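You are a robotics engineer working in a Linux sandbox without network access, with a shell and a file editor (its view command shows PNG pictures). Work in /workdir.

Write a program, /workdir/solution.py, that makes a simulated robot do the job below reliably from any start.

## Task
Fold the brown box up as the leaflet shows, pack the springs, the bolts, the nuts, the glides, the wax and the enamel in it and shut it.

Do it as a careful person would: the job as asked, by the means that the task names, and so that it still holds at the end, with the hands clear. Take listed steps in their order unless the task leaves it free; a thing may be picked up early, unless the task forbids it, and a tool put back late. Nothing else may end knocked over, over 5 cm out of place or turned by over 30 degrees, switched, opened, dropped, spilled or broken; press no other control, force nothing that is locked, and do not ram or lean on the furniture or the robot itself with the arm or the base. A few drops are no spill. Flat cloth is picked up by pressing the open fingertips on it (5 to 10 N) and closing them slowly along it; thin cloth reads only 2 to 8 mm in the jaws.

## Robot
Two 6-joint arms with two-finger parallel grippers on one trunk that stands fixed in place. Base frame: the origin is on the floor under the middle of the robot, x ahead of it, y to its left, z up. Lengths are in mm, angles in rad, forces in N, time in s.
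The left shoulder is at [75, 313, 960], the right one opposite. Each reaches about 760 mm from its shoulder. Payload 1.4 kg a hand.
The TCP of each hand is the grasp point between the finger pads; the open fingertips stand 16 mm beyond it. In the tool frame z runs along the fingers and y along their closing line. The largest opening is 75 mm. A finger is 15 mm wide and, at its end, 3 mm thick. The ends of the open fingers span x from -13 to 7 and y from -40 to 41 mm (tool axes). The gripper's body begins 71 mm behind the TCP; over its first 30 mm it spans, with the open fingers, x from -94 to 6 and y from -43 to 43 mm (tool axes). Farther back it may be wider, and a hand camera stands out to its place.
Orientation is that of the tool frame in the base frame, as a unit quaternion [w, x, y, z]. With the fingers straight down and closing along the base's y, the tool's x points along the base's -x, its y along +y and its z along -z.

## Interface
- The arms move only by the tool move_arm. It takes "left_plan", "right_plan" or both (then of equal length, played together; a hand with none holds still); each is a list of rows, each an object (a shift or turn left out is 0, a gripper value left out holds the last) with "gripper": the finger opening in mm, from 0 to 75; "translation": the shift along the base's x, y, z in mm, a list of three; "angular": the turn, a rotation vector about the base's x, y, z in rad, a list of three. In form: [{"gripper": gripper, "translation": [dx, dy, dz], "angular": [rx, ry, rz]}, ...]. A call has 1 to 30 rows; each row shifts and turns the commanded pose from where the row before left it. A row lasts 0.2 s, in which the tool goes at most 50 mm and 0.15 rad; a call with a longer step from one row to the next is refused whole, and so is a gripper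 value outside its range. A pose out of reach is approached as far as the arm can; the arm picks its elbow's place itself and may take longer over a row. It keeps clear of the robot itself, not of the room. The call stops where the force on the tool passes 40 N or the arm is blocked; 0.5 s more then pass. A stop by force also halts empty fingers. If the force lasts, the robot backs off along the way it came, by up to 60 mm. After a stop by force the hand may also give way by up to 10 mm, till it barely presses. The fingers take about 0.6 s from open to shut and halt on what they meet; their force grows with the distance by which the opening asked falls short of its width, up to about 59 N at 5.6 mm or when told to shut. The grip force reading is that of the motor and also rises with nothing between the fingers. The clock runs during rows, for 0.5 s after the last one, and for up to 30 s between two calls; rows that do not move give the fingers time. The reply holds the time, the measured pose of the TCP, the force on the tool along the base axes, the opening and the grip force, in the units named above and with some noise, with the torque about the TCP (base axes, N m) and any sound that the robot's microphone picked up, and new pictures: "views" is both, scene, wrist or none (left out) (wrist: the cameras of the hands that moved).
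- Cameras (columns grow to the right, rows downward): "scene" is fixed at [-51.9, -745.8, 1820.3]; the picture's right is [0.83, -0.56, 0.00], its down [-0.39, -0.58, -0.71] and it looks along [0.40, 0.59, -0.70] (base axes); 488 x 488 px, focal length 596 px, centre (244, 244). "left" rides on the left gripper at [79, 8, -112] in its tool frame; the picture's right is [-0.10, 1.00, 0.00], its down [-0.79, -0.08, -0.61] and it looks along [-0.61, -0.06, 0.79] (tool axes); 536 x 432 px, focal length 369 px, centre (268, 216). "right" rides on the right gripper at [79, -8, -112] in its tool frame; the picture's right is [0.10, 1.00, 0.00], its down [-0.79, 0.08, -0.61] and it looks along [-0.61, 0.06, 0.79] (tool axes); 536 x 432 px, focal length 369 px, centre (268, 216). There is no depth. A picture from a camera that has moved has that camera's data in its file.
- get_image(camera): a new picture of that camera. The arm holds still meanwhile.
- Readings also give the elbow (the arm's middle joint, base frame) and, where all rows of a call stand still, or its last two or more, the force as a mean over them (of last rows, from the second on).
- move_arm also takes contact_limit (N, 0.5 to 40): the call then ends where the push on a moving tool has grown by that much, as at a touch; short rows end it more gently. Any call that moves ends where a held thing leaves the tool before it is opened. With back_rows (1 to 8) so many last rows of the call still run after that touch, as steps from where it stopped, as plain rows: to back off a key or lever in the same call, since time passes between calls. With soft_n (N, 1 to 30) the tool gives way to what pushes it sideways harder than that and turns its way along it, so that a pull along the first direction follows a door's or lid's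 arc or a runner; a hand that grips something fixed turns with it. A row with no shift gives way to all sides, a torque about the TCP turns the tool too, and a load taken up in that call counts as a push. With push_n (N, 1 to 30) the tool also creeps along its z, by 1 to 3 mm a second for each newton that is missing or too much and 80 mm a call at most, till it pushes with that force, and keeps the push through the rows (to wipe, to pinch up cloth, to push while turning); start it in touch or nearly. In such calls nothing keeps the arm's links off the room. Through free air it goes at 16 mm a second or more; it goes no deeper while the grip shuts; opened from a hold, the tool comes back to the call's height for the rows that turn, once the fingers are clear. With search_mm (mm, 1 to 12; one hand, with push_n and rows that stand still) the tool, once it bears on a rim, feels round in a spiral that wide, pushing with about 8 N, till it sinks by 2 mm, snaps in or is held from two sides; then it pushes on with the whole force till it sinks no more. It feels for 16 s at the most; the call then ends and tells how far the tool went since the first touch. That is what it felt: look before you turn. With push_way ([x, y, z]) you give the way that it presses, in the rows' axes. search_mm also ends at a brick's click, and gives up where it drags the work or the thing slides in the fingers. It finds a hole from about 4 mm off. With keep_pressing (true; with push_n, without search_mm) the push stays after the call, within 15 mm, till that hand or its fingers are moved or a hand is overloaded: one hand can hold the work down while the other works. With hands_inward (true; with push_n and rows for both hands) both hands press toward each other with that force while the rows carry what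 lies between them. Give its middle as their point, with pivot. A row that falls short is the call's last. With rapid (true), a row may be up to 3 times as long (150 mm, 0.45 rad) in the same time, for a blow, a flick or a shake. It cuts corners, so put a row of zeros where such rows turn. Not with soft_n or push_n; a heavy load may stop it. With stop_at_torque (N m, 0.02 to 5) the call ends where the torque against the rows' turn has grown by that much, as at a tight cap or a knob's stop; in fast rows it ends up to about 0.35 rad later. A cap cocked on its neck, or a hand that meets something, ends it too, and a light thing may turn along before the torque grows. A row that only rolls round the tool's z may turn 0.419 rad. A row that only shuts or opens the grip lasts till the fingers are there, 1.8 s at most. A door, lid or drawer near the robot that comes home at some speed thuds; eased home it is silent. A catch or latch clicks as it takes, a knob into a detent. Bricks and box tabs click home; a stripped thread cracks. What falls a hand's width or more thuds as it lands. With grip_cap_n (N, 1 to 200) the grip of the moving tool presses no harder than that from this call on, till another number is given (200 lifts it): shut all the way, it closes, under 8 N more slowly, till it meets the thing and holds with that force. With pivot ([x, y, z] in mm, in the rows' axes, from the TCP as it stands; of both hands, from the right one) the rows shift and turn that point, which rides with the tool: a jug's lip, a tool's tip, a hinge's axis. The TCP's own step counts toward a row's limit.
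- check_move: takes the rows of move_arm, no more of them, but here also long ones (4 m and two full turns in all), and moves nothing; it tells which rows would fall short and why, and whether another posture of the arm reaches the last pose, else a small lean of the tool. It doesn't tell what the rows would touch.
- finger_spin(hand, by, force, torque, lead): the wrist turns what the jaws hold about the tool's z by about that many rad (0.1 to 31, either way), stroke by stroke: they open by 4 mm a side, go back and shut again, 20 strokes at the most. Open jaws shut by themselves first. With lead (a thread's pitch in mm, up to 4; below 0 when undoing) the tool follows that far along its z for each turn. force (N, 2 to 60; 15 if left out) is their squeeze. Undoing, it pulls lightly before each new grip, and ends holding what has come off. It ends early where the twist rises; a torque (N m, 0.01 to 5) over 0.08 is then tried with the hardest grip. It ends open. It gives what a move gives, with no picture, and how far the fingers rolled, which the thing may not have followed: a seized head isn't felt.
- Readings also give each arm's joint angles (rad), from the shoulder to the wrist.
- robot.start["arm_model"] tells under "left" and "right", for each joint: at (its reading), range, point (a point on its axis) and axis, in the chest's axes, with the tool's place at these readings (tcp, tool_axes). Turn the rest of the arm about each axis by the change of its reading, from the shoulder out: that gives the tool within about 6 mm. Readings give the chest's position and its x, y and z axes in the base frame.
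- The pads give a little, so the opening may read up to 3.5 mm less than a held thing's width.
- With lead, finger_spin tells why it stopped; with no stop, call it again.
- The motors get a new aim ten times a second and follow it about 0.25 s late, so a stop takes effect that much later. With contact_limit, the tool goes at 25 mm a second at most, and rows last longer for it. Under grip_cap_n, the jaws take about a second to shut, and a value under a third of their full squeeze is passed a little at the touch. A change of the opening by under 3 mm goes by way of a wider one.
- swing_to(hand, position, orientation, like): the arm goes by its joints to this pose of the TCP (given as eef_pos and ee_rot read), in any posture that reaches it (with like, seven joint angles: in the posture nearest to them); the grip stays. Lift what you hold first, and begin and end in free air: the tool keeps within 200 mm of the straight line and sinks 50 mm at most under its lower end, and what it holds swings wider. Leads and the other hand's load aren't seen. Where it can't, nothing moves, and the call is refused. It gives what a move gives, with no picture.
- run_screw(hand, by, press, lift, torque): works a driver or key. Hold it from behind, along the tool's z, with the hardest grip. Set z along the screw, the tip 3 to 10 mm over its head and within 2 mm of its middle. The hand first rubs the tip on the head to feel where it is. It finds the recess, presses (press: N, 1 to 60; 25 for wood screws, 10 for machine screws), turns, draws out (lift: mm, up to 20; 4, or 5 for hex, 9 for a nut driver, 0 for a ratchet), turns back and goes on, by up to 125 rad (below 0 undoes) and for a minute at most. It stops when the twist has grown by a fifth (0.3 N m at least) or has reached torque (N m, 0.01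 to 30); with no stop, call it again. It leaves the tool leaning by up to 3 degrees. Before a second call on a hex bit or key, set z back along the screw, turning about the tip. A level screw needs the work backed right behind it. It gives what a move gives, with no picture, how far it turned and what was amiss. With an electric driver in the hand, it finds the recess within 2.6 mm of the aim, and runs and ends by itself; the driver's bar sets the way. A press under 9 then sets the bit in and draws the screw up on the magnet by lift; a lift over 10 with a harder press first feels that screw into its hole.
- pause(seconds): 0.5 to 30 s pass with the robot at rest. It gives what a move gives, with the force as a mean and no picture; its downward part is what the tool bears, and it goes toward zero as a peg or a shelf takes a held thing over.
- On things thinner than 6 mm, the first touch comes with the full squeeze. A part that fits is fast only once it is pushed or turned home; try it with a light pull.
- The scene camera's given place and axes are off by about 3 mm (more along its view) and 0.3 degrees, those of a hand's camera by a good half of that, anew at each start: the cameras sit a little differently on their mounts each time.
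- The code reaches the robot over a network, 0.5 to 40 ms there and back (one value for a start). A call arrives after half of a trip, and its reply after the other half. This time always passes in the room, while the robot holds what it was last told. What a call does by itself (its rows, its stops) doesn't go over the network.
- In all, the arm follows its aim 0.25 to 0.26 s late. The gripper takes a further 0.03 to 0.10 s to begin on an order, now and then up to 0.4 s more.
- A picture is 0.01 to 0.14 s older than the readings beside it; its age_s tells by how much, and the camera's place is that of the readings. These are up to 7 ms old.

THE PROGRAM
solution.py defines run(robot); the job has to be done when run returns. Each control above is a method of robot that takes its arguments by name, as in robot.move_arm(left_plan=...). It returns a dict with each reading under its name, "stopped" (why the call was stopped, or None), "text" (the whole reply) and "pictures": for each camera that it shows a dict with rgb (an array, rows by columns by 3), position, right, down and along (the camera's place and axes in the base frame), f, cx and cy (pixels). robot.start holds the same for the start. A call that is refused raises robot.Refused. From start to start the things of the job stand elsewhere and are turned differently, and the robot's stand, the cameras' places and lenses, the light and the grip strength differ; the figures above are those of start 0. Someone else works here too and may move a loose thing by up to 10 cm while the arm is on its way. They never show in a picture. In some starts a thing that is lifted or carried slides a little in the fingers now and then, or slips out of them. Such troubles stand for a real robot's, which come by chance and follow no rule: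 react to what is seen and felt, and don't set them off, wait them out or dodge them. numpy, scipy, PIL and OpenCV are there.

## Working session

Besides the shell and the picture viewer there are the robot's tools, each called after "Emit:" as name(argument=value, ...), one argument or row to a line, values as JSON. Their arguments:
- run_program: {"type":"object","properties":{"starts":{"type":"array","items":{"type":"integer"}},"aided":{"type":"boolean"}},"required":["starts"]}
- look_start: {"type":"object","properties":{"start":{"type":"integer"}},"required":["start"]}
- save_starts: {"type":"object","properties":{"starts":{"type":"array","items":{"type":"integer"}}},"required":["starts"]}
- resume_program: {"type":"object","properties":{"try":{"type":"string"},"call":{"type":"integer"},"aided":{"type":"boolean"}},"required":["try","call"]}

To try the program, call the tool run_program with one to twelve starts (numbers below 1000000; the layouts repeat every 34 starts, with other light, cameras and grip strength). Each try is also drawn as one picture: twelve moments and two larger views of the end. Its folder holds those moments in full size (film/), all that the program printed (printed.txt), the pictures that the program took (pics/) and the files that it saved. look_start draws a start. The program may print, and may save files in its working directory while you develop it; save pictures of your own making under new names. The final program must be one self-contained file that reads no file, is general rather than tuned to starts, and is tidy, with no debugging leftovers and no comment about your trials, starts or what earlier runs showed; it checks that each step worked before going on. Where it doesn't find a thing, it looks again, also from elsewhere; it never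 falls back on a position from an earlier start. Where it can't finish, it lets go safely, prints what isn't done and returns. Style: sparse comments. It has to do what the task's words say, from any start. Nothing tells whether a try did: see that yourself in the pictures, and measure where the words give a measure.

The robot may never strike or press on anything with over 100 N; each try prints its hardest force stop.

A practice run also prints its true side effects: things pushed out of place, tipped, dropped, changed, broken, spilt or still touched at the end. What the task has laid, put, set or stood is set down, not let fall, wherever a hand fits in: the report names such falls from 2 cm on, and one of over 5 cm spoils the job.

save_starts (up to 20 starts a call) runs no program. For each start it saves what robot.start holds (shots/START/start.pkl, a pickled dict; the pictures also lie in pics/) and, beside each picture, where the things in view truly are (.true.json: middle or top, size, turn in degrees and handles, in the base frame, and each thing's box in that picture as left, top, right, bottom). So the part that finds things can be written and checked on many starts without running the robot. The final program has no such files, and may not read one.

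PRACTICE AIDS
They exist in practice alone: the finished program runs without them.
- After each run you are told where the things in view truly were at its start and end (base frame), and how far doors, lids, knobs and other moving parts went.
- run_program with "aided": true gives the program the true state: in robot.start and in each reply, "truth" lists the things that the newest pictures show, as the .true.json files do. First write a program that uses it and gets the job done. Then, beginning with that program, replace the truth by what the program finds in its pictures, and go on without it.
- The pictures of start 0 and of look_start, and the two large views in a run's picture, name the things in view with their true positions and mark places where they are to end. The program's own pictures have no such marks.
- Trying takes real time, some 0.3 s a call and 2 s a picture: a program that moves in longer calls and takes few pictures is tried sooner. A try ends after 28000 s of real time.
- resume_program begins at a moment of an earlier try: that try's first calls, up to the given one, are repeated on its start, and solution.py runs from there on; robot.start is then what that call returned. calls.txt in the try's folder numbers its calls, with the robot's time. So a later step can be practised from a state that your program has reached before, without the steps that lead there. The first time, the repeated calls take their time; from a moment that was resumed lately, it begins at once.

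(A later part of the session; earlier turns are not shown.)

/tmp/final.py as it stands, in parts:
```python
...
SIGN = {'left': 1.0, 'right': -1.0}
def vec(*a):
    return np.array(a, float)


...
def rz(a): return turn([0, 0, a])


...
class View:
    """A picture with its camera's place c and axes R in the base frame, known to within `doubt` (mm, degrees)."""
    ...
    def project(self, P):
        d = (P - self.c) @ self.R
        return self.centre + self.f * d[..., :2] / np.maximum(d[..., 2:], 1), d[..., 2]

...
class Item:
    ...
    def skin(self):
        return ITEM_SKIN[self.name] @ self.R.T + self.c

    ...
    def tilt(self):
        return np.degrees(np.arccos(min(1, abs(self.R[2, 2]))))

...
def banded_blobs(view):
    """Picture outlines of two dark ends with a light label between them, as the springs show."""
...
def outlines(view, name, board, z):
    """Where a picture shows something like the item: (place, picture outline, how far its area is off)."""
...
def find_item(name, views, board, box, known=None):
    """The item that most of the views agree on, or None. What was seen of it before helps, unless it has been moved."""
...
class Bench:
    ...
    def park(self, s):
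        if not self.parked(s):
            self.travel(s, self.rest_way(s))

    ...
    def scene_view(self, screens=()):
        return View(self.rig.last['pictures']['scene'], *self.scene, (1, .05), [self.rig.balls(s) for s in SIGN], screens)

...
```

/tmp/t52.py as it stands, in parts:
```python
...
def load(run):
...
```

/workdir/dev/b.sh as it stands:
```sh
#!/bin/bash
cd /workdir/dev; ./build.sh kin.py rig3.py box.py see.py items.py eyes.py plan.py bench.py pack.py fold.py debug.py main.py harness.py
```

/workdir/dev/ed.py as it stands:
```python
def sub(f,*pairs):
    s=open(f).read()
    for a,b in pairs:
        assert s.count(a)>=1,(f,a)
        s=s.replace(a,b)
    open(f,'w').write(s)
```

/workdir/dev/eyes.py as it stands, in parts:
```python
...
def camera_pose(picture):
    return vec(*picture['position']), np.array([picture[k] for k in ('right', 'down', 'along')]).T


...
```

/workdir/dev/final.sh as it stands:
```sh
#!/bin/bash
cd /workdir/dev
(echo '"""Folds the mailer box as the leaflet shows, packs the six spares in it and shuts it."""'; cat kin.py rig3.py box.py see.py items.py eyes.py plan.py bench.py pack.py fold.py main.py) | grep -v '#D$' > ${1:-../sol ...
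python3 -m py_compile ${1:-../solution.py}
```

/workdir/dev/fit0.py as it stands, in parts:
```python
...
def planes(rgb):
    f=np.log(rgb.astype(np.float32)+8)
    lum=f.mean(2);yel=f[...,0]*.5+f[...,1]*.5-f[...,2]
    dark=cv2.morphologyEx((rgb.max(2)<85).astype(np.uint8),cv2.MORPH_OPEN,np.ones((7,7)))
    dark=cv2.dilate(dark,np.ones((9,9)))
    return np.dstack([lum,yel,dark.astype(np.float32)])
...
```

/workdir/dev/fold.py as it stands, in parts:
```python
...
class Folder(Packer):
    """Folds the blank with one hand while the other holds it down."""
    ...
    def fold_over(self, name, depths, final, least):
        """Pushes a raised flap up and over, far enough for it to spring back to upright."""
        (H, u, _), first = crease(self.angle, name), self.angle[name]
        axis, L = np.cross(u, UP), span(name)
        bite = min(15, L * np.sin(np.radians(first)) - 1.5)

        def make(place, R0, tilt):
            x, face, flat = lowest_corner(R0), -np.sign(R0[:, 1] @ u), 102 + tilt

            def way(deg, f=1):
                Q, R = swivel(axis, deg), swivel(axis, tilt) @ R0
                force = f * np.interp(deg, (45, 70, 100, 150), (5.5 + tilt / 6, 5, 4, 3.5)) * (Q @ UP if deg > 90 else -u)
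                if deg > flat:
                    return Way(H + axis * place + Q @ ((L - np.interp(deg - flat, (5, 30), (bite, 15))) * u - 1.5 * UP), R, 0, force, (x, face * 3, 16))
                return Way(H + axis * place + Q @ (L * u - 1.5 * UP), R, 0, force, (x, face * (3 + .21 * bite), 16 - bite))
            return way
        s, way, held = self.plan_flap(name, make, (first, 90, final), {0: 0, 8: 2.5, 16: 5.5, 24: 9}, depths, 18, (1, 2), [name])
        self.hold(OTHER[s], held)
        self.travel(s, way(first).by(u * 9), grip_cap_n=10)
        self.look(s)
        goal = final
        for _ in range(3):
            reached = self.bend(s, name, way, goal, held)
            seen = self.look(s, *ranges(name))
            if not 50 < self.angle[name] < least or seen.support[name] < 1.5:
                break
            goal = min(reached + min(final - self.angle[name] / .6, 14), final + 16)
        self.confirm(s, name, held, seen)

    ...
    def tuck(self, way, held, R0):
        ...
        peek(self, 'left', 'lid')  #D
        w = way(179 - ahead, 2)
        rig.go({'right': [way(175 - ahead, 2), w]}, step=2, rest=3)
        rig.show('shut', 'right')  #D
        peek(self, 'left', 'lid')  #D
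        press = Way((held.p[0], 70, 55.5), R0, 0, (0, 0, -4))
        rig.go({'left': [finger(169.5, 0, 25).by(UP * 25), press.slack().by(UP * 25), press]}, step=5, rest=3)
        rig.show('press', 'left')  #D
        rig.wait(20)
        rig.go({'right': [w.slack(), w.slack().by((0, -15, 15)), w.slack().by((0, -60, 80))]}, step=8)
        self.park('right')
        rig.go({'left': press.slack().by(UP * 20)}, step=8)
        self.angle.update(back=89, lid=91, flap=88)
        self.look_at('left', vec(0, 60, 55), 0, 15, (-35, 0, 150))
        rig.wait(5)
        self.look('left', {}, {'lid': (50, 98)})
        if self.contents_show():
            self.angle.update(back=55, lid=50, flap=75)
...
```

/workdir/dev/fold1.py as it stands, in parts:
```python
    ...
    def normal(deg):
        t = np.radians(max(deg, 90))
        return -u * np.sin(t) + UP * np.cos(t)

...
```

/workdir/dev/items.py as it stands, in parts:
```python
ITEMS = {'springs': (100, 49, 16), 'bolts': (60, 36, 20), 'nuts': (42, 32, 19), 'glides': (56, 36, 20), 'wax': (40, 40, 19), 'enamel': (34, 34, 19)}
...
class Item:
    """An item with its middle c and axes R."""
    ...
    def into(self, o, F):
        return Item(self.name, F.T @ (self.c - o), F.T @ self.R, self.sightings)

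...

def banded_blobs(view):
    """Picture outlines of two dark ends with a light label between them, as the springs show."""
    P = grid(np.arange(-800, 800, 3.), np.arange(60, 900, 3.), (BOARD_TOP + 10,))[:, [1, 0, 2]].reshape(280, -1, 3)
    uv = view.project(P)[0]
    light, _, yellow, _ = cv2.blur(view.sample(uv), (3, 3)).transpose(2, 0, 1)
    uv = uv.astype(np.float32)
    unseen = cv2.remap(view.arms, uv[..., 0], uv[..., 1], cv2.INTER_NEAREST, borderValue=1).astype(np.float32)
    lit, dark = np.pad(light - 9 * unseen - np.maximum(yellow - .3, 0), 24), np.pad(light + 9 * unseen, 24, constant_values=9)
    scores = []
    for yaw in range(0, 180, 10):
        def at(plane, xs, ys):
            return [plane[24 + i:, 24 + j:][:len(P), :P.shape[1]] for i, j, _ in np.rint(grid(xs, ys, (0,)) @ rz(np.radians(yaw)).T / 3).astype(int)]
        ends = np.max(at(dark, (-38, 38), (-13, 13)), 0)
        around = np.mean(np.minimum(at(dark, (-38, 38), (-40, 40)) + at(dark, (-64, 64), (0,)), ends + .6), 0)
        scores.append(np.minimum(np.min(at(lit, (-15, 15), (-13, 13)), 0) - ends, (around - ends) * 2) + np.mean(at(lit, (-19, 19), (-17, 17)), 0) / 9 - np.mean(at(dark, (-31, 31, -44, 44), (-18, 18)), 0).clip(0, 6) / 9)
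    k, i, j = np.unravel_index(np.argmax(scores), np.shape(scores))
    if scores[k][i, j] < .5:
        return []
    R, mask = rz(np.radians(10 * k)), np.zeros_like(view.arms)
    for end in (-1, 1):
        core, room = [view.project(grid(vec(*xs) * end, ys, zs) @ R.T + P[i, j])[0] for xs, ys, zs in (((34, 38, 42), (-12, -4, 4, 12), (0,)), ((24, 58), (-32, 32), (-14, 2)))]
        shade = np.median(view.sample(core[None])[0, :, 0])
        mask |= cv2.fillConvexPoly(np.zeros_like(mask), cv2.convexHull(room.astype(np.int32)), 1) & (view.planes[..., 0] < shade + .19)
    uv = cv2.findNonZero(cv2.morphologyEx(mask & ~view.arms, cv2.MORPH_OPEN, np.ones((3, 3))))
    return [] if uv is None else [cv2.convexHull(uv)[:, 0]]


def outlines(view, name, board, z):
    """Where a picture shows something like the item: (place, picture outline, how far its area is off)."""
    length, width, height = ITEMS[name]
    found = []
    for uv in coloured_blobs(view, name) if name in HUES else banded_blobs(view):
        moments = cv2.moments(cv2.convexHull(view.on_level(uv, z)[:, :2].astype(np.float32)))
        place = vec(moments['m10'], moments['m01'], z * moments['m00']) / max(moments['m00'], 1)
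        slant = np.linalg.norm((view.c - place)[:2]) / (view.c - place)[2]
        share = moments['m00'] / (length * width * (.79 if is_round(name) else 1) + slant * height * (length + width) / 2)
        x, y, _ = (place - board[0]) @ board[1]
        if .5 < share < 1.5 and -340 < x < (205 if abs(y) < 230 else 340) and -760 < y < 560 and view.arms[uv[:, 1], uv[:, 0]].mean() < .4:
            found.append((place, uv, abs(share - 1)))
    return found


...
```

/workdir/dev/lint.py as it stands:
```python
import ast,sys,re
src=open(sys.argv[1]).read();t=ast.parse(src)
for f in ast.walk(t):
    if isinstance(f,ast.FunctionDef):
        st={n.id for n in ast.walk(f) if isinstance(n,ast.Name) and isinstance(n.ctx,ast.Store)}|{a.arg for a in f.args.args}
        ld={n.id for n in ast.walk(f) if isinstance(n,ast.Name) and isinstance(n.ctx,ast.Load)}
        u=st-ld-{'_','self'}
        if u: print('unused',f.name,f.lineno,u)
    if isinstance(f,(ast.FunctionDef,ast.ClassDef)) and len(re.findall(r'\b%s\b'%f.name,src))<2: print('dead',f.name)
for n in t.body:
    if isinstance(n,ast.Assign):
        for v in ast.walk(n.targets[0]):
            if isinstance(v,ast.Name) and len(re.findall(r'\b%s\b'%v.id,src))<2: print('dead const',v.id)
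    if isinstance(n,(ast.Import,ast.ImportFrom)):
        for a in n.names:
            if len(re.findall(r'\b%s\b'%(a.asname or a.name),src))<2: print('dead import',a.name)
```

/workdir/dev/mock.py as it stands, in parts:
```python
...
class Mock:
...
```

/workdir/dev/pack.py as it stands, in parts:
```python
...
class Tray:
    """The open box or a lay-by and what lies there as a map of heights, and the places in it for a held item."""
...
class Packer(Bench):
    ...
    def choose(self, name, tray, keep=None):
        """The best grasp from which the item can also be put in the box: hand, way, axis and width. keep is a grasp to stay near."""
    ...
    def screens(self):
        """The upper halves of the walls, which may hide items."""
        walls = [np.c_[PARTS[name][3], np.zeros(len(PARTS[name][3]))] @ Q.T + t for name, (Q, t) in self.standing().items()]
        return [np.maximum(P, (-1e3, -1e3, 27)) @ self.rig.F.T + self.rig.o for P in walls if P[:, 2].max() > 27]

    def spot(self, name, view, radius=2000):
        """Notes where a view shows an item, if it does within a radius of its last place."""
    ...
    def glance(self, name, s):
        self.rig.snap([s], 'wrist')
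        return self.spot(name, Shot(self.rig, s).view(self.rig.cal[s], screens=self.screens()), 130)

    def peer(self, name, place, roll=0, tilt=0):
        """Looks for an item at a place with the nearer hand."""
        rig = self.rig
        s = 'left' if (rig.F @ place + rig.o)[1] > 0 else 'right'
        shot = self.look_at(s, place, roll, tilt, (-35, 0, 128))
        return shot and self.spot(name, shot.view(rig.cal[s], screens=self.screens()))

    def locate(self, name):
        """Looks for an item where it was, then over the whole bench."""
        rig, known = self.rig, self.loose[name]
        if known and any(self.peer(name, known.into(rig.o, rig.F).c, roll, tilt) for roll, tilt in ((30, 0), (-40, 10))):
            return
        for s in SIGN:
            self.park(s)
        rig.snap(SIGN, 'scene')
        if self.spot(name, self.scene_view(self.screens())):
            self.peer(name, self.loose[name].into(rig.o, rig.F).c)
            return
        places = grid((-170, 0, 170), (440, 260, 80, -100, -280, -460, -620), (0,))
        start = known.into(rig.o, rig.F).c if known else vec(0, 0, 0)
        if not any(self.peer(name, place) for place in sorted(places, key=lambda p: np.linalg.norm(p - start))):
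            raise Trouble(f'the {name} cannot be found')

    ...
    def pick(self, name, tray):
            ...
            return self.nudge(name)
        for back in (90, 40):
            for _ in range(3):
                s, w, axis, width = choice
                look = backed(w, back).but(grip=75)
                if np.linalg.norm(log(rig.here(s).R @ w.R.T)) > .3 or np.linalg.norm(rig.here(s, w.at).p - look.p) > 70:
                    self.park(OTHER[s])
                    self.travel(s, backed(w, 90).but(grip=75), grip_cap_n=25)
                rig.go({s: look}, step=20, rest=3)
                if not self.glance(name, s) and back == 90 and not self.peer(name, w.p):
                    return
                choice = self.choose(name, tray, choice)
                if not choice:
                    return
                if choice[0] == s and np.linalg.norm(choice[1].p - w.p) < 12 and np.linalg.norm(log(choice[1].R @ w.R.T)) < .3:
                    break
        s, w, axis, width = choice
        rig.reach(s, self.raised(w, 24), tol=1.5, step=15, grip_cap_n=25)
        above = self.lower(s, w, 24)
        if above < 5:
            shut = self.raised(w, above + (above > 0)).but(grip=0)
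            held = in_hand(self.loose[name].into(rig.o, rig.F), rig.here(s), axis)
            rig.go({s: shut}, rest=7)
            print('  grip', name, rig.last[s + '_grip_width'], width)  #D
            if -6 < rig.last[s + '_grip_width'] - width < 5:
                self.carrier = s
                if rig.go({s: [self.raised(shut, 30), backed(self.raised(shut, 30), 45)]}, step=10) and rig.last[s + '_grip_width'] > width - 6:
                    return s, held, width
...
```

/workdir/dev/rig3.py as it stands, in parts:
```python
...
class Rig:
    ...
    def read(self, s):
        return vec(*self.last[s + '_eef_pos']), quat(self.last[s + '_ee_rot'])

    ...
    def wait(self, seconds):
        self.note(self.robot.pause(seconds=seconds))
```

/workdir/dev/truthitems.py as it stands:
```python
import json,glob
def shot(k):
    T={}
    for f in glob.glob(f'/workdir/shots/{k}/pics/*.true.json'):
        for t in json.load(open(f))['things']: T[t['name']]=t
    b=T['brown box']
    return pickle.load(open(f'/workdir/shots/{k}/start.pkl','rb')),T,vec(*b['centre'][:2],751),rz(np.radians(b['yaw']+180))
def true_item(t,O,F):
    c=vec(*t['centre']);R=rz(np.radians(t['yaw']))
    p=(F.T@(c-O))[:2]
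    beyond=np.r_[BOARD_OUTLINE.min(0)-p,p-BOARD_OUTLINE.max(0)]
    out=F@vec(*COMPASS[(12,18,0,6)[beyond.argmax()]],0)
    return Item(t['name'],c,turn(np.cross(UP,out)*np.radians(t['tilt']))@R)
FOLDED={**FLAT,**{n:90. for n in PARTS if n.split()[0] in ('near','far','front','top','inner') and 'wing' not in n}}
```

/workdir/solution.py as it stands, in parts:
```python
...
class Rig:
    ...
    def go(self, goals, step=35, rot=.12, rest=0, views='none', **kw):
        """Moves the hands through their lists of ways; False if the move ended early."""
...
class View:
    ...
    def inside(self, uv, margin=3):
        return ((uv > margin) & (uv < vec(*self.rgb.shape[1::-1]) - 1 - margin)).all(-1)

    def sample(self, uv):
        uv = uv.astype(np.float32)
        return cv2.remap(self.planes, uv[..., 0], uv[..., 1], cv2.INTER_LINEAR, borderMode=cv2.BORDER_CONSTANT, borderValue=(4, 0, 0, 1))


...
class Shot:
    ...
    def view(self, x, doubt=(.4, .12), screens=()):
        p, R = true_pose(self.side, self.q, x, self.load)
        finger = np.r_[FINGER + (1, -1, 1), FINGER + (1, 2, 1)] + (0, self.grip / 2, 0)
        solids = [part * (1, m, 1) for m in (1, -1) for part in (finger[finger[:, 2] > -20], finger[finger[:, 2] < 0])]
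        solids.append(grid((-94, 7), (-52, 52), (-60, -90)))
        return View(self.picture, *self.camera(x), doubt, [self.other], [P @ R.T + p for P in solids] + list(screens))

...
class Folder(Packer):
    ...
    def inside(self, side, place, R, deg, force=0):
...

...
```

View /tmp/m.png

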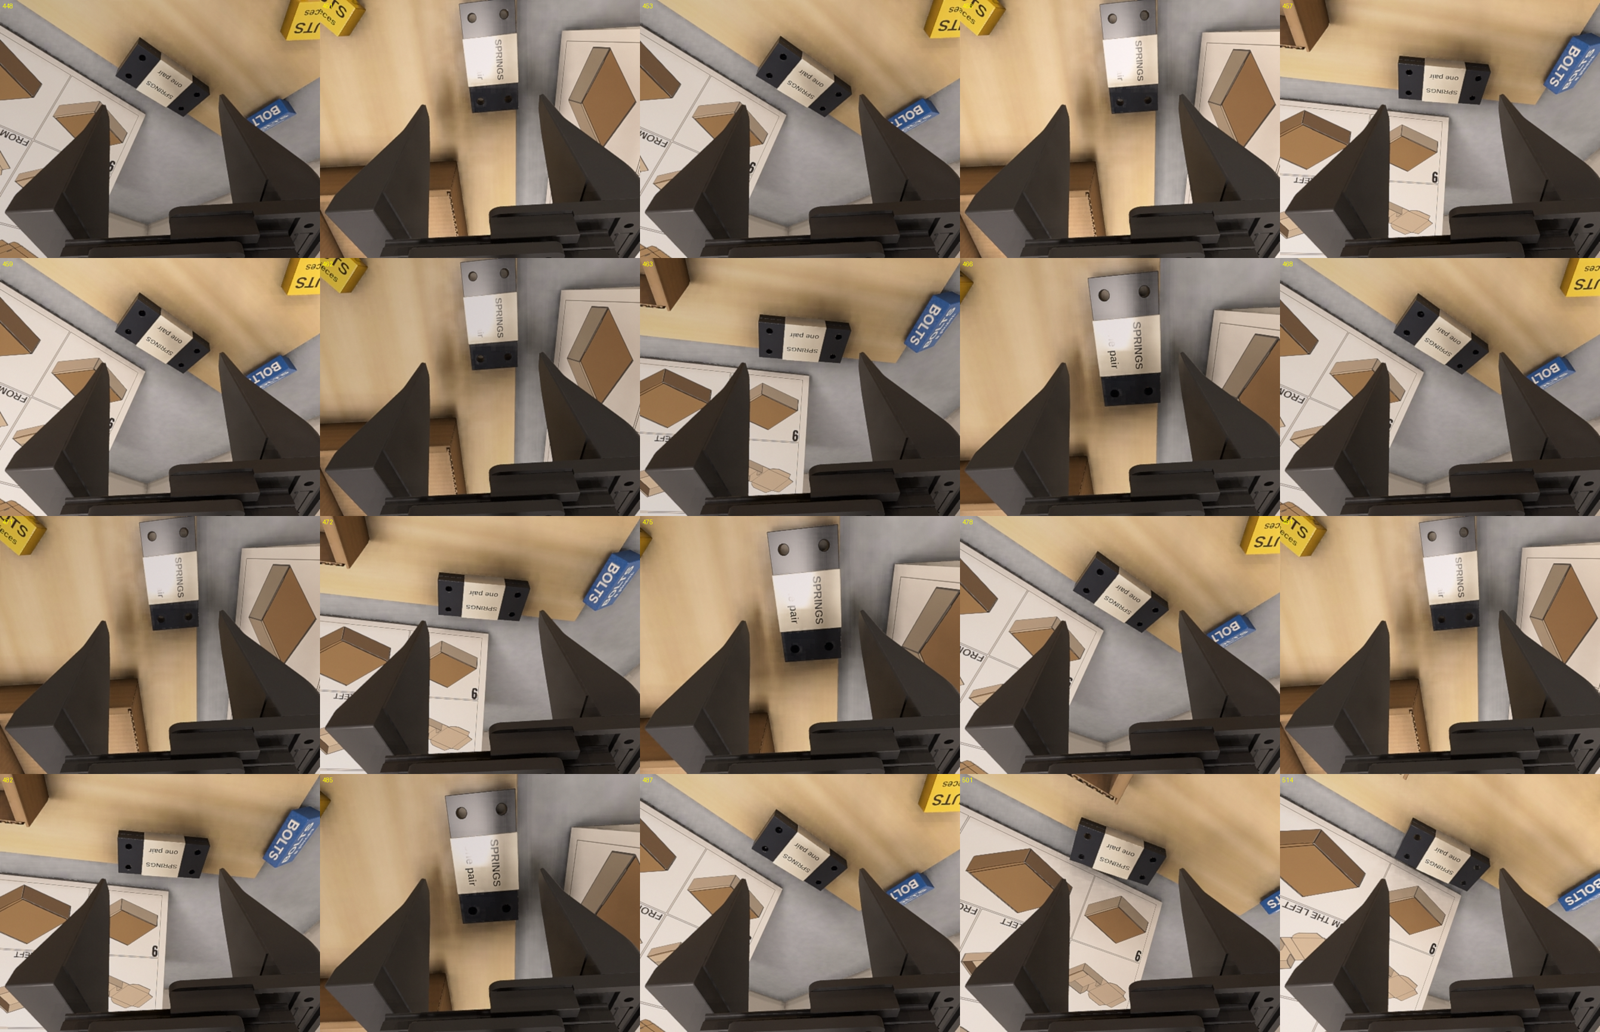

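```bash
cd /workdir/dev; export OMP_NUM_THREADS=1 OPENBLAS_NUM_THREADS=1; python3 - <<'E'
from ed import sub
sub('items.py',("-340 < x < (205 if abs(y) < 230 else 340) and -760 < y < 560","-250 < x < (205 if abs(y) < 230 else 340) and max(-690, -690 - x / 2) < y < 560"))
sub('pack.py',('''    def locate(self, name):
        """Looks for an item where it was, then over the whole bench."""
        rig, known = self.rig, self.loose[name]
        if known and any(self.peer(name, known.into(rig.o, rig.F).c, roll, tilt) for roll, tilt in ((30, 0), (-40, 10))):
            return
''','''    def really_there(self, item):
        place = item.into(self.rig.o, self.rig.F).c
        return any(self.peer(item.name, place, roll, tilt) for roll, tilt in ((30, 0), (-40, 10)))

    def locate(self, name):
        """Looks for an item where it was, then where the scene camera shows it, then over the whole bench."""
        rig, known = self.rig, self.loose[name]
        if known and self.really_there(known):
            return
'''),
('''        if self.spot(name, self.scene_view(self.screens())):
            self.peer(name, self.loose[name].into(rig.o, rig.F).c)
            return
''','''        glimpse = self.spot(name, self.scene_view(self.screens()))
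        if glimpse:
            if self.peer(name, glimpse.into(rig.o, rig.F).c):
                return
            # what no hand camera confirms is doubted every third time
            self.tried.append((name, 'glimpse'))
            if self.tried.count((name, 'glimpse')) % 3 != 2:
                return
'''),
("(440, 260, 80, -100, -280, -460, -620)","(420, 250, 80, -90, -260, -430, -580)"),
("key=lambda p: np.linalg.norm(p - start))):\n","key=lambda p: np.linalg.norm(p - start))) and not glimpse:\n"))
sub('fold.py',("        rig.wait(20)\n","        for _ in range(3):\n            rig.wait(25)\n"))
E
./b.sh; sed -n '/def wait/,/^$/p' rig3.py; cat > g2.py <<'E'
exec(open('mock.py').read());exec(open('truthitems.py').read())
S,T,O,F=shot(32);r=Mock(S);job=Folder(r);job.board=job.rig.o,job.rig.F=O,F;job.rig.wall=O[1]+525
W={n:true_item(T[n],O,F) for n in ITEMS if n in T};job.loose=dict(W);job.rig.cal={s:np.zeros(18) for s in SIGN}
for s in SIGN: job.park(s)
job.angle=dict(FOLDED);job.rig.o=vec(404,O[1],O[2]);print(O,W['springs'].c)
rng=np.random.default_rng(0);rig=job.rig
for i in range(6):
    it=W['springs'];job.loose['springs']=Item('springs',it.c+rng.normal(0,2.5,3)*(1,1,0),rz(rng.normal(0,.03))@it.R)
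    tray=Tray(rig,job.loose['springs'].into(rig.o,rig.F),{})
    c=job.choose('springs',tray);print('first',bool(c))
    for j in range(2):
        job.loose['springs']=Item('springs',it.c+rng.normal(0,2.5,3)*(1,1,0),rz(rng.normal(0,.03))@it.R)
        if c: print(' keep',bool(job.choose('springs',tray,c)))
E
time python3 g2.py; sed -n '/def rate/,/^$/p;/def room/,/^$/p' plan.py
```

```text
    def wait(self, seconds):
        self.note(self.robot.pause(seconds=seconds))
[409. 203. 751.] [551. 421. 759.]
  choose springs left cost 4.0+0.4 room 6 z [  0.   0. -57.] x [-0.  1.  0.] 75 49.0
first True
  choose springs left cost 4.0+0.4 room 7 z [  0.   0. -57.] x [-0.1  1.   0. ] 75 49.0
 keep True
  choose springs left cost 2.9+0.4 room 8 z [  0.   0. -57.] x [-0.  1.  0.] 75 49.0
 keep True
  choose springs left cost 0.9+0.4 room 11 z [  0.   0. -57.] x [-0.  1.  0.] 75 49.0
first True
  choose springs left cost 4.2+0.4 room 7 z [  0.   0. -57.] x [-0.1  1.   0. ] 75 49.0
 keep True
  choose springs left cost 4.4+0.4 room 6 z [  0.   0. -57.] x [-0.  1.  0.] 75 49.0
 keep True
  choose springs left cost 2.7+1.8 room 11 z [ -0.1  13.8 -55.3] x [-0.   1.   0.2] 75 49.0
first True
  choose springs left cost 3.2+1.8 room 10 z [ -0.4  13.8 -55.3] x [-0.   1.   0.2] 75 49.0
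 keep True
  choose springs left cost 3.6+1.8 room 10 z [ -0.6  13.8 -55.3] x [-0.   1.   0.2] 75 49.0
 keep True
  choose springs left cost 3.9+0.4 room 6 z [  0.   0. -57.] x [-0.1  1.   0. ] 75 49.0
first True
  choose springs left cost 3.3+0.4 room 7 z [  0.   0. -57.] x [-0.1  1.   0. ] 75 49.0
 keep True
  choose springs left cost 5.3+0.4 room 5 z [  0.   0. -57.] x [-0.1  1.   0. ] 75 49.0
 keep True
  choose springs left cost 3.7+1.8 room 9 z [  0.   13.8 -55.3] x [0.  1.  0.2] 75 49.0
first True
  choose springs left cost 4.1+1.8 room 9 z [ -0.6  13.8 -55.3] x [-0.   1.   0.2] 75 49.0
 keep True
  choose springs left cost 2.5+1.8 room 11 z [ -0.2  13.8 -55.3] x [-0.   1.   0.2] 75 49.0
 keep True
  choose springs left cost 2.9+0.4 room 8 z [  0.   0. -57.] x [-0.  1.  0.] 75 49.0
first True
  choose springs left cost 5.3+0.4 room 5 z [  0.   0. -57.] x [-0.1  1.   0. ] 75 49.0
 keep True
  choose springs left cost 4.8+0.4 room 6 z [  0.   0. -57.] x [-0.1  1.   0. ] 75 49.0
 keep True
    def room(self, s, w, placed, skip=(), clear_of_tip=34, beside=None):
        rig = self.rig
        q, tau, margin = rig.joints(s, w, 1)
        if margin < 0:
            return margin * 100 - 20, None
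        aimed = q + tau / STIFF
        cloud = arm_balls(s, q, w.grip)
        if w.force.any():
            cloud = np.r_[cloud, arm_balls(s, aimed, w.grip)]
            margin = min(margin, ik(s, *fk(s, aimed))[1])
        stand = (np.hypot(np.maximum(cloud[:, 0] - 162, 0), np.maximum(cloud[:, 2] - 893, 0)) - cloud[:, 3])[cloud[:, 2] > 815].min()
        own = hand_cloud(w.grip)
        hand = own @ w.R.T + w.tcp()
        loose = min([item.gaps(hand).min() for item in self.items if np.linalg.norm(item.c - w.p) < 220], default=99)
        hand = hand[own[:, 2] < 16 - clear_of_tip]
        world = hand @ rig.F.T + rig.o - self.board
        leaflet = (200 + .3 * world[:, 2] - world[:, 0])[abs(world[:, 1]) < 260].min(initial=99)
        room = min(margin * 100, stand - 6, (rig.wall - leftmost(cloud)) / 3, leaflet - 5, loose - 4, hand[:, 2].min() - 3, panel_gap(hand, placed, skip) - 2)
        return room if beside is None else min(room, (ball_gap(cloud, beside) - 12) / 1.5), cloud

    def rate(self, s, path, **kw):
        """Least room along a list of (way, panel frames), and the points that the arm sweeps."""
        least, clouds = 15, []
        for w, placed in path:
            room, cloud = self.room(s, w, placed, **kw)
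            least = min(least, room)
            if cloud is None or least < -5:
                return min(least, -6), None
            clouds.append(cloud)
        return least, np.concatenate(clouds)

real	0m1.486s
user	0m1.278s
sys	0m0.109s
```

```bash
cd /workdir/dev; export OMP_NUM_THREADS=1 OPENBLAS_NUM_THREADS=1; sed -n '/^class Shot/,/^def /p' eyes.py; cat > g3.py <<'E'
exec(open('mock.py').read());exec(open('truthitems.py').read())
import json
from PIL import Image
S,T,O,F=shot(32);tiles=[]
for n in '448 451 456 457 462 466 475 485'.split():
    d=json.load(open(f'../runs/062_start66/pics/{n}_left.json'))
    d['rgb']=np.array(Image.open(f'../runs/062_start66/pics/{n}_left.png').convert('RGB'))
    v=View(d,*camera_pose(d),(1,.05))
    for poly in ([(175,170),(185,432),(0,432),(30,360)],[(365,155),(536,340),(536,432),(280,432),(280,345),(385,340)]): cv2.fillPoly(v.arms,[np.array(poly)],1)
    ol=outlines(v,'springs',(O,F),759)
    print(n,[((p-O)@F,off) for p,uv,off in ol])
    it=find_item('springs',[v],(O,F),O);im=d['rgb'].copy()
    for uv in banded_blobs(v): cv2.polylines(im,[uv.astype(np.int32)],True,(255,0,0))
    if it: print(it.c,it.tilt(),it.R[:,0]);cv2.polylines(im,[cv2.convexHull(v.project(it.skin())[0].astype(np.int32))],True,(0,255,0))
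    tiles.append(im)
Image.fromarray(np.vstack([np.hstack(tiles[i:i+4]) for i in (0,4)])).resize((1608,648)).save('/tmp/m.png')
E
python3 g3.py
```

```text
class Shot:
    """A hand camera's newest picture, with the readings beside it."""

    def __init__(self, rig, s, loaded=False):
        self.side, self.picture, self.q, self.grip = s, rig.last['pictures'][s], rig.q(s), rig.last[s + '_grip_width']
        self.load, self.other = rig.strain(s) if loaded else 0, rig.balls(OTHER[s])
        (p, R), (c, C) = fk(s, self.q), camera_pose(self.picture)
        self.mount = R.T @ (c - p), R.T @ C

    def mounted(self, x):
        return self.mount[0] + x[12:15], turn(np.radians(x[15:])) @ self.mount[1]

    def camera(self, x):
        (p, R), (c, C) = true_pose(self.side, self.q, x, self.load), self.mounted(x)
        return p + R @ c, R @ C

    def view(self, x, doubt=(.4, .12), screens=()):
        p, R = true_pose(self.side, self.q, x, self.load)
        finger = np.r_[FINGER + (1, -1, 1), FINGER + (1, 2, 1)] + (0, self.grip / 2, 0)
        solids = [part * (1, m, 1) for m in (1, -1) for part in (finger[finger[:, 2] > -20], finger[finger[:, 2] < 0])]
        solids.append(grid((-94, 7), (-52, 52), (-60, -90)))
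        return View(self.picture, *self.camera(x), doubt, [self.other], [P @ R.T + p for P in solids] + list(screens))

    def tips(self, x):
        c, C = self.mounted(x)
        d = (grid((6,), (-1, 1), (16,)) * (1, self.grip / 2 + 1.9, 1) - c) @ C
        return vec(self.picture['cx'], self.picture['cy']) - .5 + self.picture['f'] * d[:, :2] / d[:, 2:]

    def match(self, x, o, F, chosen, sweep):
        """Finds from the flat blank where the camera truly was."""
        view = self.view(x)
        cover, self.points = fit_camera(view, o, F, chosen, sweep)
        axes = np.kron(np.eye(2), F.T)
        self.found, self.scale = (view.c, view.R), np.linalg.solve(np.linalg.cholesky(2 * cover + np.diag(np.repeat((.3, .004), 3))), axes)

    def miss(self, x):
        c, R = self.camera(x)
        return self.scale @ np.r_[c - self.found[0], np.degrees(log(R @ self.found[1].T))]


def calibrate(shots, o, F, chosen):
448 [(array([134.9, 210.7,   8. ]), np.float64(0.05797367602147563))]
   fit springs 0 1 [538.  414.9 757.6] tilt 5 misfit 0.51
[538.  414.9 757.6] 5.16790413497992 [ 0.   1.  -0.1]
451 []
456 []
457 [(array([136.3, 212.3,   8. ]), np.float64(0.03444378683639027))]
   fit springs 0 1 [539.4 416.8 757.2] tilt 2 misfit 0.48
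[539.4 416.8 757.2] 2.301027565343276 [-0.  1. -0.]
462 []
466 []
475 []
485 []
```

View /tmp/m.png

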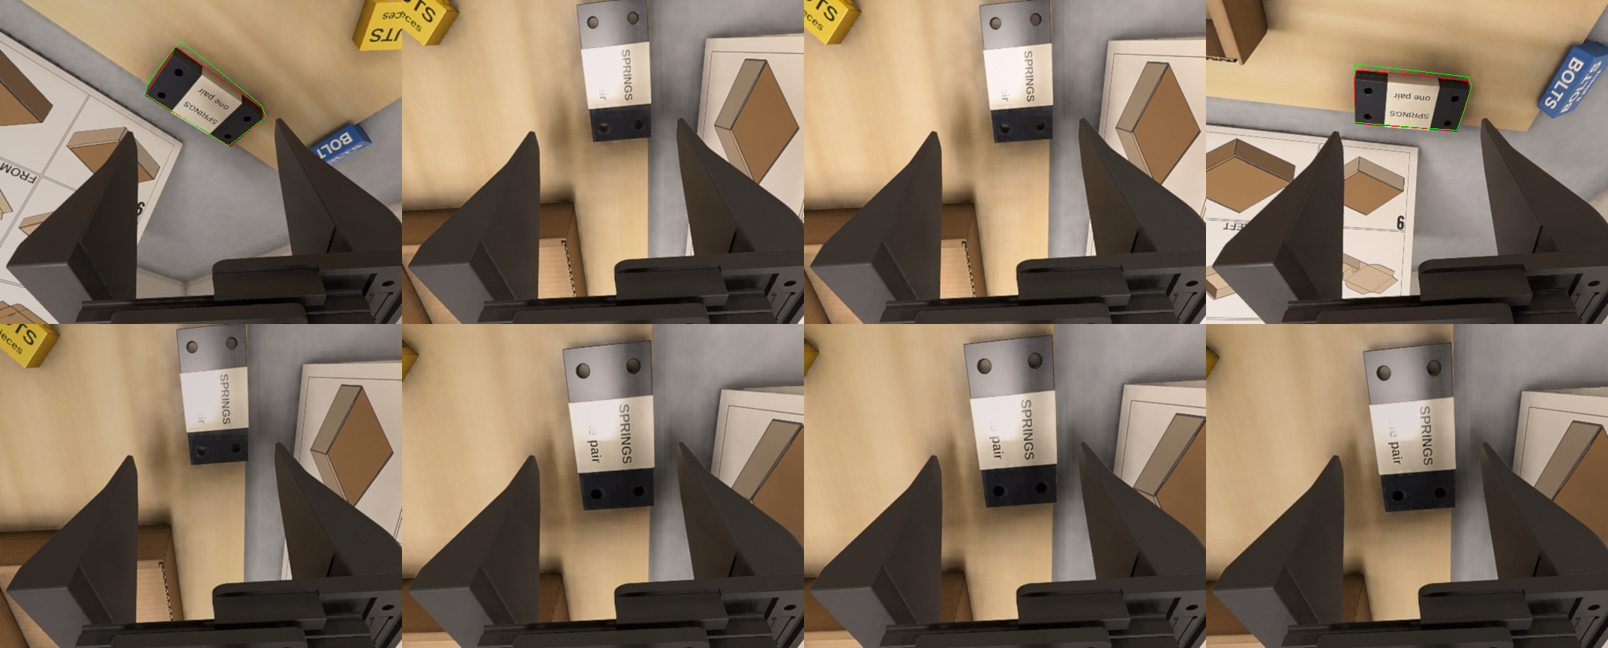

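```bash
cd /workdir/dev; export OMP_NUM_THREADS=1 OPENBLAS_NUM_THREADS=1; cat > g4.py <<'E'
exec(open('mock.py').read());exec(open('truthitems.py').read())
import json,re
from PIL import Image
src=open('items.py').read()
exec(src[src.index('def banded_blobs'):src.index('def outlines')].replace('    if scores[k][i, j] < .5:','    print("score",scores[k][i,j])\n    if scores[k][i, j] < .2:'))
S,T,O,F=shot(32);r=Mock(S);job=Folder(r);job.board=job.rig.o,job.rig.F=O,F;job.rig.wall=O[1]+525
W={n:true_item(T[n],O,F) for n in ITEMS if n in T};job.loose=dict(W);job.rig.cal={s:np.zeros(18) for s in SIGN}
for s in SIGN: job.park(s)
job.angle=dict(FOLDED);job.rig.o=vec(404,O[1],O[2]);rig=job.rig
tiles=[];it=None
for n in '448 451 457 459 463 466 468 487'.split():
    d=json.load(open(f'../runs/062_start66/pics/{n}_left.json'))
    d['rgb']=np.array(Image.open(f'../runs/062_start66/pics/{n}_left.png').convert('RGB'))
    c,R=camera_pose(d);v=View(d,c+(11,5,-6),R,(1,.05))
    for poly in ([(175,170),(185,432),(0,432),(30,360)],[(365,155),(536,340),(536,432),(280,432),(280,345),(385,340)]): cv2.fillPoly(v.arms,[np.array(poly)],1)
    print('--',n)
    new=find_item('springs',[v],(O,F),rig.o,it);im=d['rgb'].copy();it=new or it
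    for uv in banded_blobs(v): cv2.polylines(im,[uv.astype(np.int32)],True,(255,0,0))
    if new:
        print(it.c,it.tilt(),it.R[:,0]);cv2.polylines(im,[cv2.convexHull(v.project(it.skin())[0].astype(np.int32))],True,(0,255,0))
        job.loose['springs']=it;print(bool(job.choose('springs',Tray(rig,it.into(rig.o,rig.F),{}))))
    tiles.append(im)
Image.fromarray(np.vstack([np.hstack(tiles[i:i+4]) for i in (0,4)])).resize((1608,648)).save('/tmp/m.png')
E
python3 g4.py
```

```text
-- 448
score 1.325625
   fit springs 0 1 [545.7 417.5 757.2] tilt 6 misfit 1.05
score 1.325625
-- 451
score 0.47856128
   fit springs 0 1 [560.3 438.9 775.6] tilt 90 misfit 2.23
score 0.47856128
-- 457
score 1.3302283
   fit springs 0 1 [546.5 421.5 756.8] tilt 4 misfit 1.18
score 1.3302283
-- 459
score 1.3343114
   fit springs 0 1 [546.5 419.7 757.1] tilt 7 misfit 0.92
score 1.3343114
-- 463
score 1.3218653
   fit springs 0 1 [546.5 422.  756.7] tilt 4 misfit 1.18
score 1.3218653
-- 466
score 0.47997618
   fit springs 0 1 [564.1 433.9 759.9] tilt 1 misfit 0.95
score 0.47997618
-- 468
score 1.3388224
   fit springs 0 1 [546.7 418.9 757.1] tilt 6 misfit 0.90
score 1.3388224
-- 487
score 1.3425776
   fit springs 0 1 [547.1 419.3 757.1] tilt 6 misfit 0.92
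score 1.3425776
```

View /tmp/m.png

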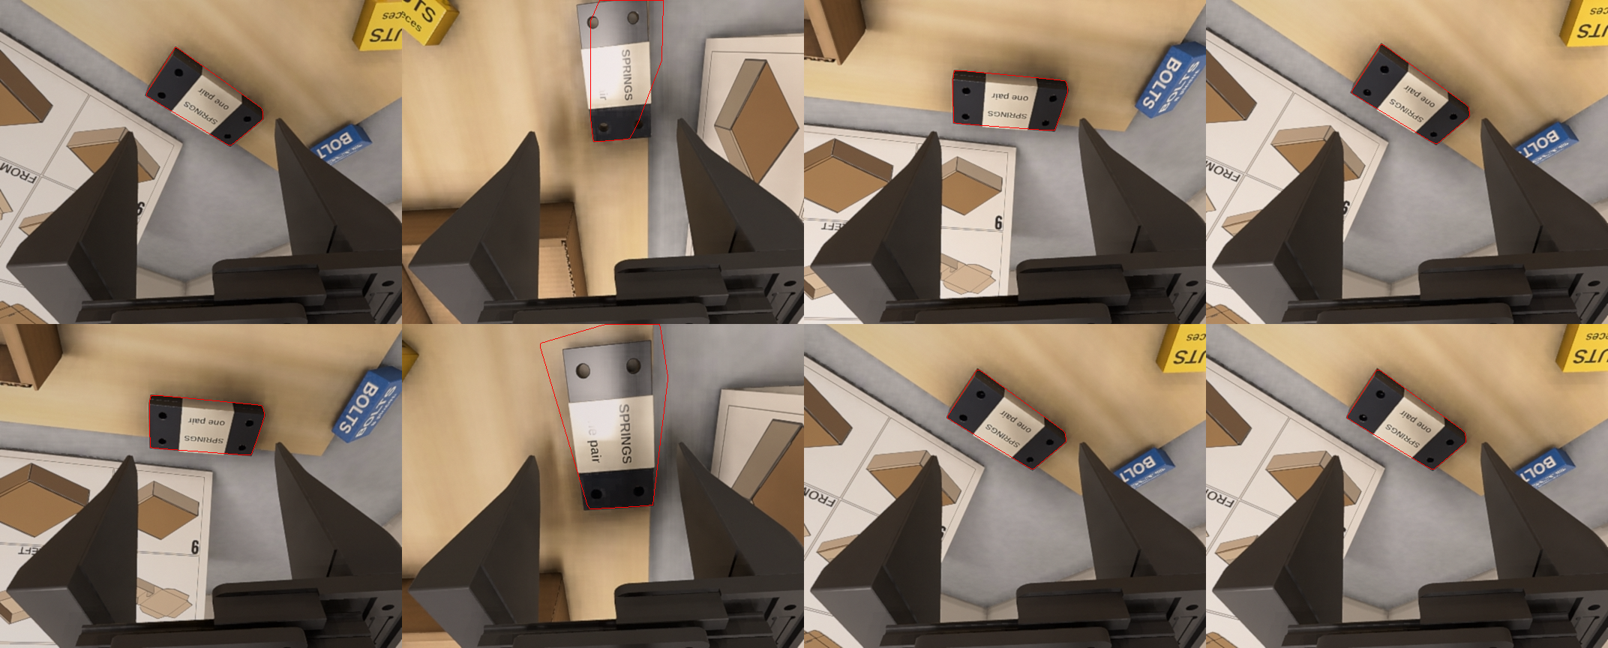

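```bash
cd /workdir/dev; export OMP_NUM_THREADS=1 OPENBLAS_NUM_THREADS=1; python3 - <<'E'
from ed import sub
sub('items.py',("    R, mask = rz(np.radians(10 * k)), np.zeros_like(view.arms)\n","    R, mask, shades = rz(np.radians(10 * k)), np.zeros_like(view.arms), []\n"),
("        shade = np.median(view.sample(core[None])[0, :, 0])\n","        shades.append(np.median(view.sample(core[None])[0, :, 0]))\n"),
("(view.planes[..., 0] < shade + .19)","(view.planes[..., 0] < shades[-1] + .19)"),
("    return [] if uv is None else [cv2.convexHull(uv)[:, 0]]","    glare = np.ptp(shades) > .85\n    return [] if uv is None or glare else [cv2.convexHull(uv)[:, 0]]"))
sub('pack.py',('''                rig.go({s: look}, step=20, rest=3)
                if not self.glance(name, s) and back == 90 and not self.peer(name, w.p):
                    return
                choice = self.choose(name, tray, choice)
                if not choice:
                    return
''','''                rig.go({s: look}, step=20, rest=3)
                before = self.loose[name]
                if not self.glance(name, s) and back == 90 and not self.peer(name, w.p) and not self.really_there(before):
                    return
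                fresh = self.choose(name, tray, choice)
                if fresh:
                    choice = fresh
                elif np.linalg.norm(self.loose[name].c - before.c) < 8:
                    self.loose[name] = before
                else:
                    return
'''))
E
./b.sh; cat > g5.py <<'E'
exec(open('mock.py').read());exec(open('truthitems.py').read())
import json,glob,io,contextlib
from PIL import Image
src=open('items.py').read();LOG=[]
exec(src[src.index('def banded_blobs'):src.index('def outlines')].replace('    glare =','    LOG.append((scores[k][i,j],np.ptp(shades)))\n    glare ='))
def one(k):
    S,T,O,F=shot(k);out=[]
    if 'springs' not in T: return out
    for cam,d in S['pictures'].items():
        v=View(d,*camera_pose(d),(1,.05));LOG.clear();uv=v.project(vec(*T['springs']['centre']))[0]
        if not v.inside(uv,20): continue
        b=banded_blobs(v)
        if LOG: out.append((k,cam,round(float(LOG[0][0]),2),round(float(LOG[0][1]),2),bool(b) and bool(np.linalg.norm(b[0].mean(0)-uv)<40)))
    return out
from multiprocessing import Pool
R=sum(Pool(2).map(one,range(34)),[]);print(len(R),sorted(R,key=lambda r:-r[3])[:8])
for n in '448 451 457 466'.split():
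    d=json.load(open(f'../runs/062_start66/pics/{n}_left.json'));d['rgb']=np.array(Image.open(f'../runs/062_start66/pics/{n}_left.png').convert('RGB'))
    exec(src[src.index('def banded_blobs'):src.index('def outlines')].replace('< .5:','< .2:').replace('    glare =','    print(n,np.ptp(shades))\n    glare ='))
    banded_blobs(View(d,*camera_pose(d),(1,.05)))
E
python3 g5.py; timeout 100 python3 d5.py 7 32 3 29; ./final.sh; python3 lint.py ../solution.py; cp ../solution.py old/final063.py; for f in kin rig3 box see items eyes plan bench pack fold main; do cp $f.py old/${f}063.py; done; diff old/final062.py ../solution.py
```

```text
55 [(6, 'left', 0.74, 1.76, False), (0, 'left', 0.67, 0.7, False), (14, 'left', 1.01, 0.41, True), (17, 'scene', 0.88, 0.39, False), (26, 'scene', 0.86, 0.39, False), (4, 'scene', 0.54, 0.37, False), (26, 'left', 0.91, 0.36, True), (17, 'left', 0.53, 0.33, False)]
448 0.1462121
451 1.194807
457 0.31403065
466 0.5167918
7 calls 178 t 303 cpu 4 {'wall': (40, 0), 'leaf': (14, 16), 'stand': (3, 75)}
32 calls 173 t 290 cpu 12 {'wall': (57, 39), 'leaf': (18, 15), 'stand': (35, 146)}
3 calls 208 t 354 cpu 9 {'wall': (31, 77), 'leaf': (85, 45), 'stand': (46, 12)}
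!! slide [-64.   -1.1   0. ] {'springs': array([131.4, 320.3,   8. ]), 'bolts': array([-114.7,  382.1,    4. ]), 'nuts': array([ 42.4, 283.9,   0.9]), 'glides': array([-141. , -460.5,   10. ]), 'wax': array([ -57.9, -524.1,    5. ]), 'enamel': array([  24.7, -439.6,    9. ])}
29 calls 186 t 313 cpu 8 {'wall': (25, 21), 'leaf': (83, 115), 'stand': (44, 126)}
!! slide [-48.8   0.    0. ] {'springs': array([-49., 377.,  -3.]), 'bolts': array([-98., 302.,  10.]), 'nuts': array([120., 356.,   7.]), 'glides': array([ 162., -363.,   10.]), 'wax': array([-140., -521.,    6.]), 'enamel': array([  -1., -467.,    9.])}
  nudge springs [-1.4 15.  16.4] [  2.  337.1   0. ] [ -0.7 387.   -8. ] [  0.   0. -57.] [-1.   0.3  0. ]

dead run
837c837
<     R, mask = rz(np.radians(10 * k)), np.zeros_like(view.arms)
---
>     R, mask, shades = rz(np.radians(10 * k)), np.zeros_like(view.arms), []
840,841c840,841
<         shade = np.median(view.sample(core[None])[0, :, 0])
<         mask |= cv2.fillConvexPoly(np.zeros_like(mask), cv2.convexHull(room.astype(np.int32)), 1) & (view.planes[..., 0] < shade + .19)
---
>         shades.append(np.median(view.sample(core[None])[0, :, 0]))
>         mask |= cv2.fillConvexPoly(np.zeros_like(mask), cv2.convexHull(room.astype(np.int32)), 1) & (view.planes[..., 0] < shades[-1] + .19)
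843c843,844
<     return [] if uv is None else [cv2.convexHull(uv)[:, 0]]
---
>     glare = np.ptp(shades) > .85
>     return [] if uv is None or glare else [cv2.convexHull(uv)[:, 0]]
856c857
<         if .5 < share < 1.5 and -340 < x < (205 if abs(y) < 230 else 340) and -760 < y < 560 and view.arms[uv[:, 1], uv[:, 0]].mean() < .4:
---
>         if .5 < share < 1.5 and -250 < x < (205 if abs(y) < 230 else 340) and max(-690, -690 - x / 2) < y < 560 and view.arms[uv[:, 1], uv[:, 0]].mean() < .4:
1455a1457,1460
>     def really_there(self, item):
>         place = item.into(self.rig.o, self.rig.F).c
>         return any(self.peer(item.name, place, roll, tilt) for roll, tilt in ((30, 0), (-40, 10)))
> 
1457c1462
<         """Looks for an item where it was, then over the whole bench."""
---
>         """Looks for an item where it was, then where the scene camera shows it, then over the whole bench."""
1459c1464
<         if known and any(self.peer(name, known.into(rig.o, rig.F).c, roll, tilt) for roll, tilt in ((30, 0), (-40, 10))):
---
>         if known and self.really_there(known):
1464,1467c1469,1477
<         if self.spot(name, self.scene_view(self.screens())):
<             self.peer(name, self.loose[name].into(rig.o, rig.F).c)
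<             return
<         places = grid((-170, 0, 170), (440, 260, 80, -100, -280, -460, -620), (0,))
---
>         glimpse = self.spot(name, self.scene_view(self.screens()))
>         if glimpse:
>             if self.peer(name, glimpse.into(rig.o, rig.F).c):
>                 return
>             # what no hand camera confirms is doubted every third time
>             self.tried.append((name, 'glimpse'))
>             if self.tried.count((name, 'glimpse')) % 3 != 2:
>                 return
>         places = grid((-170, 0, 170), (420, 250, 80, -90, -260, -430, -580), (0,))
1469c1479
<         if not any(self.peer(name, place) for place in sorted(places, key=lambda p: np.linalg.norm(p - start))):
---
>         if not any(self.peer(name, place) for place in sorted(places, key=lambda p: np.linalg.norm(p - start))) and not glimpse:
1546c1556,1557
<                 if not self.glance(name, s) and back == 90 and not self.peer(name, w.p):
---
>                 before = self.loose[name]
>                 if not self.glance(name, s) and back == 90 and not self.peer(name, w.p) and not self.really_there(before):
1548,1549c1559,1564
<                 choice = self.choose(name, tray, choice)
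<                 if not choice:
---
>                 fresh = self.choose(name, tray, choice)
>                 if fresh:
>                     choice = fresh
>                 elif np.linalg.norm(self.loose[name].c - before.c) < 8:
>                     self.loose[name] = before
>                 else:
2261c2276,2277
<         rig.wait(20)
---
>         for _ in range(3):
>             rig.wait(25)
```

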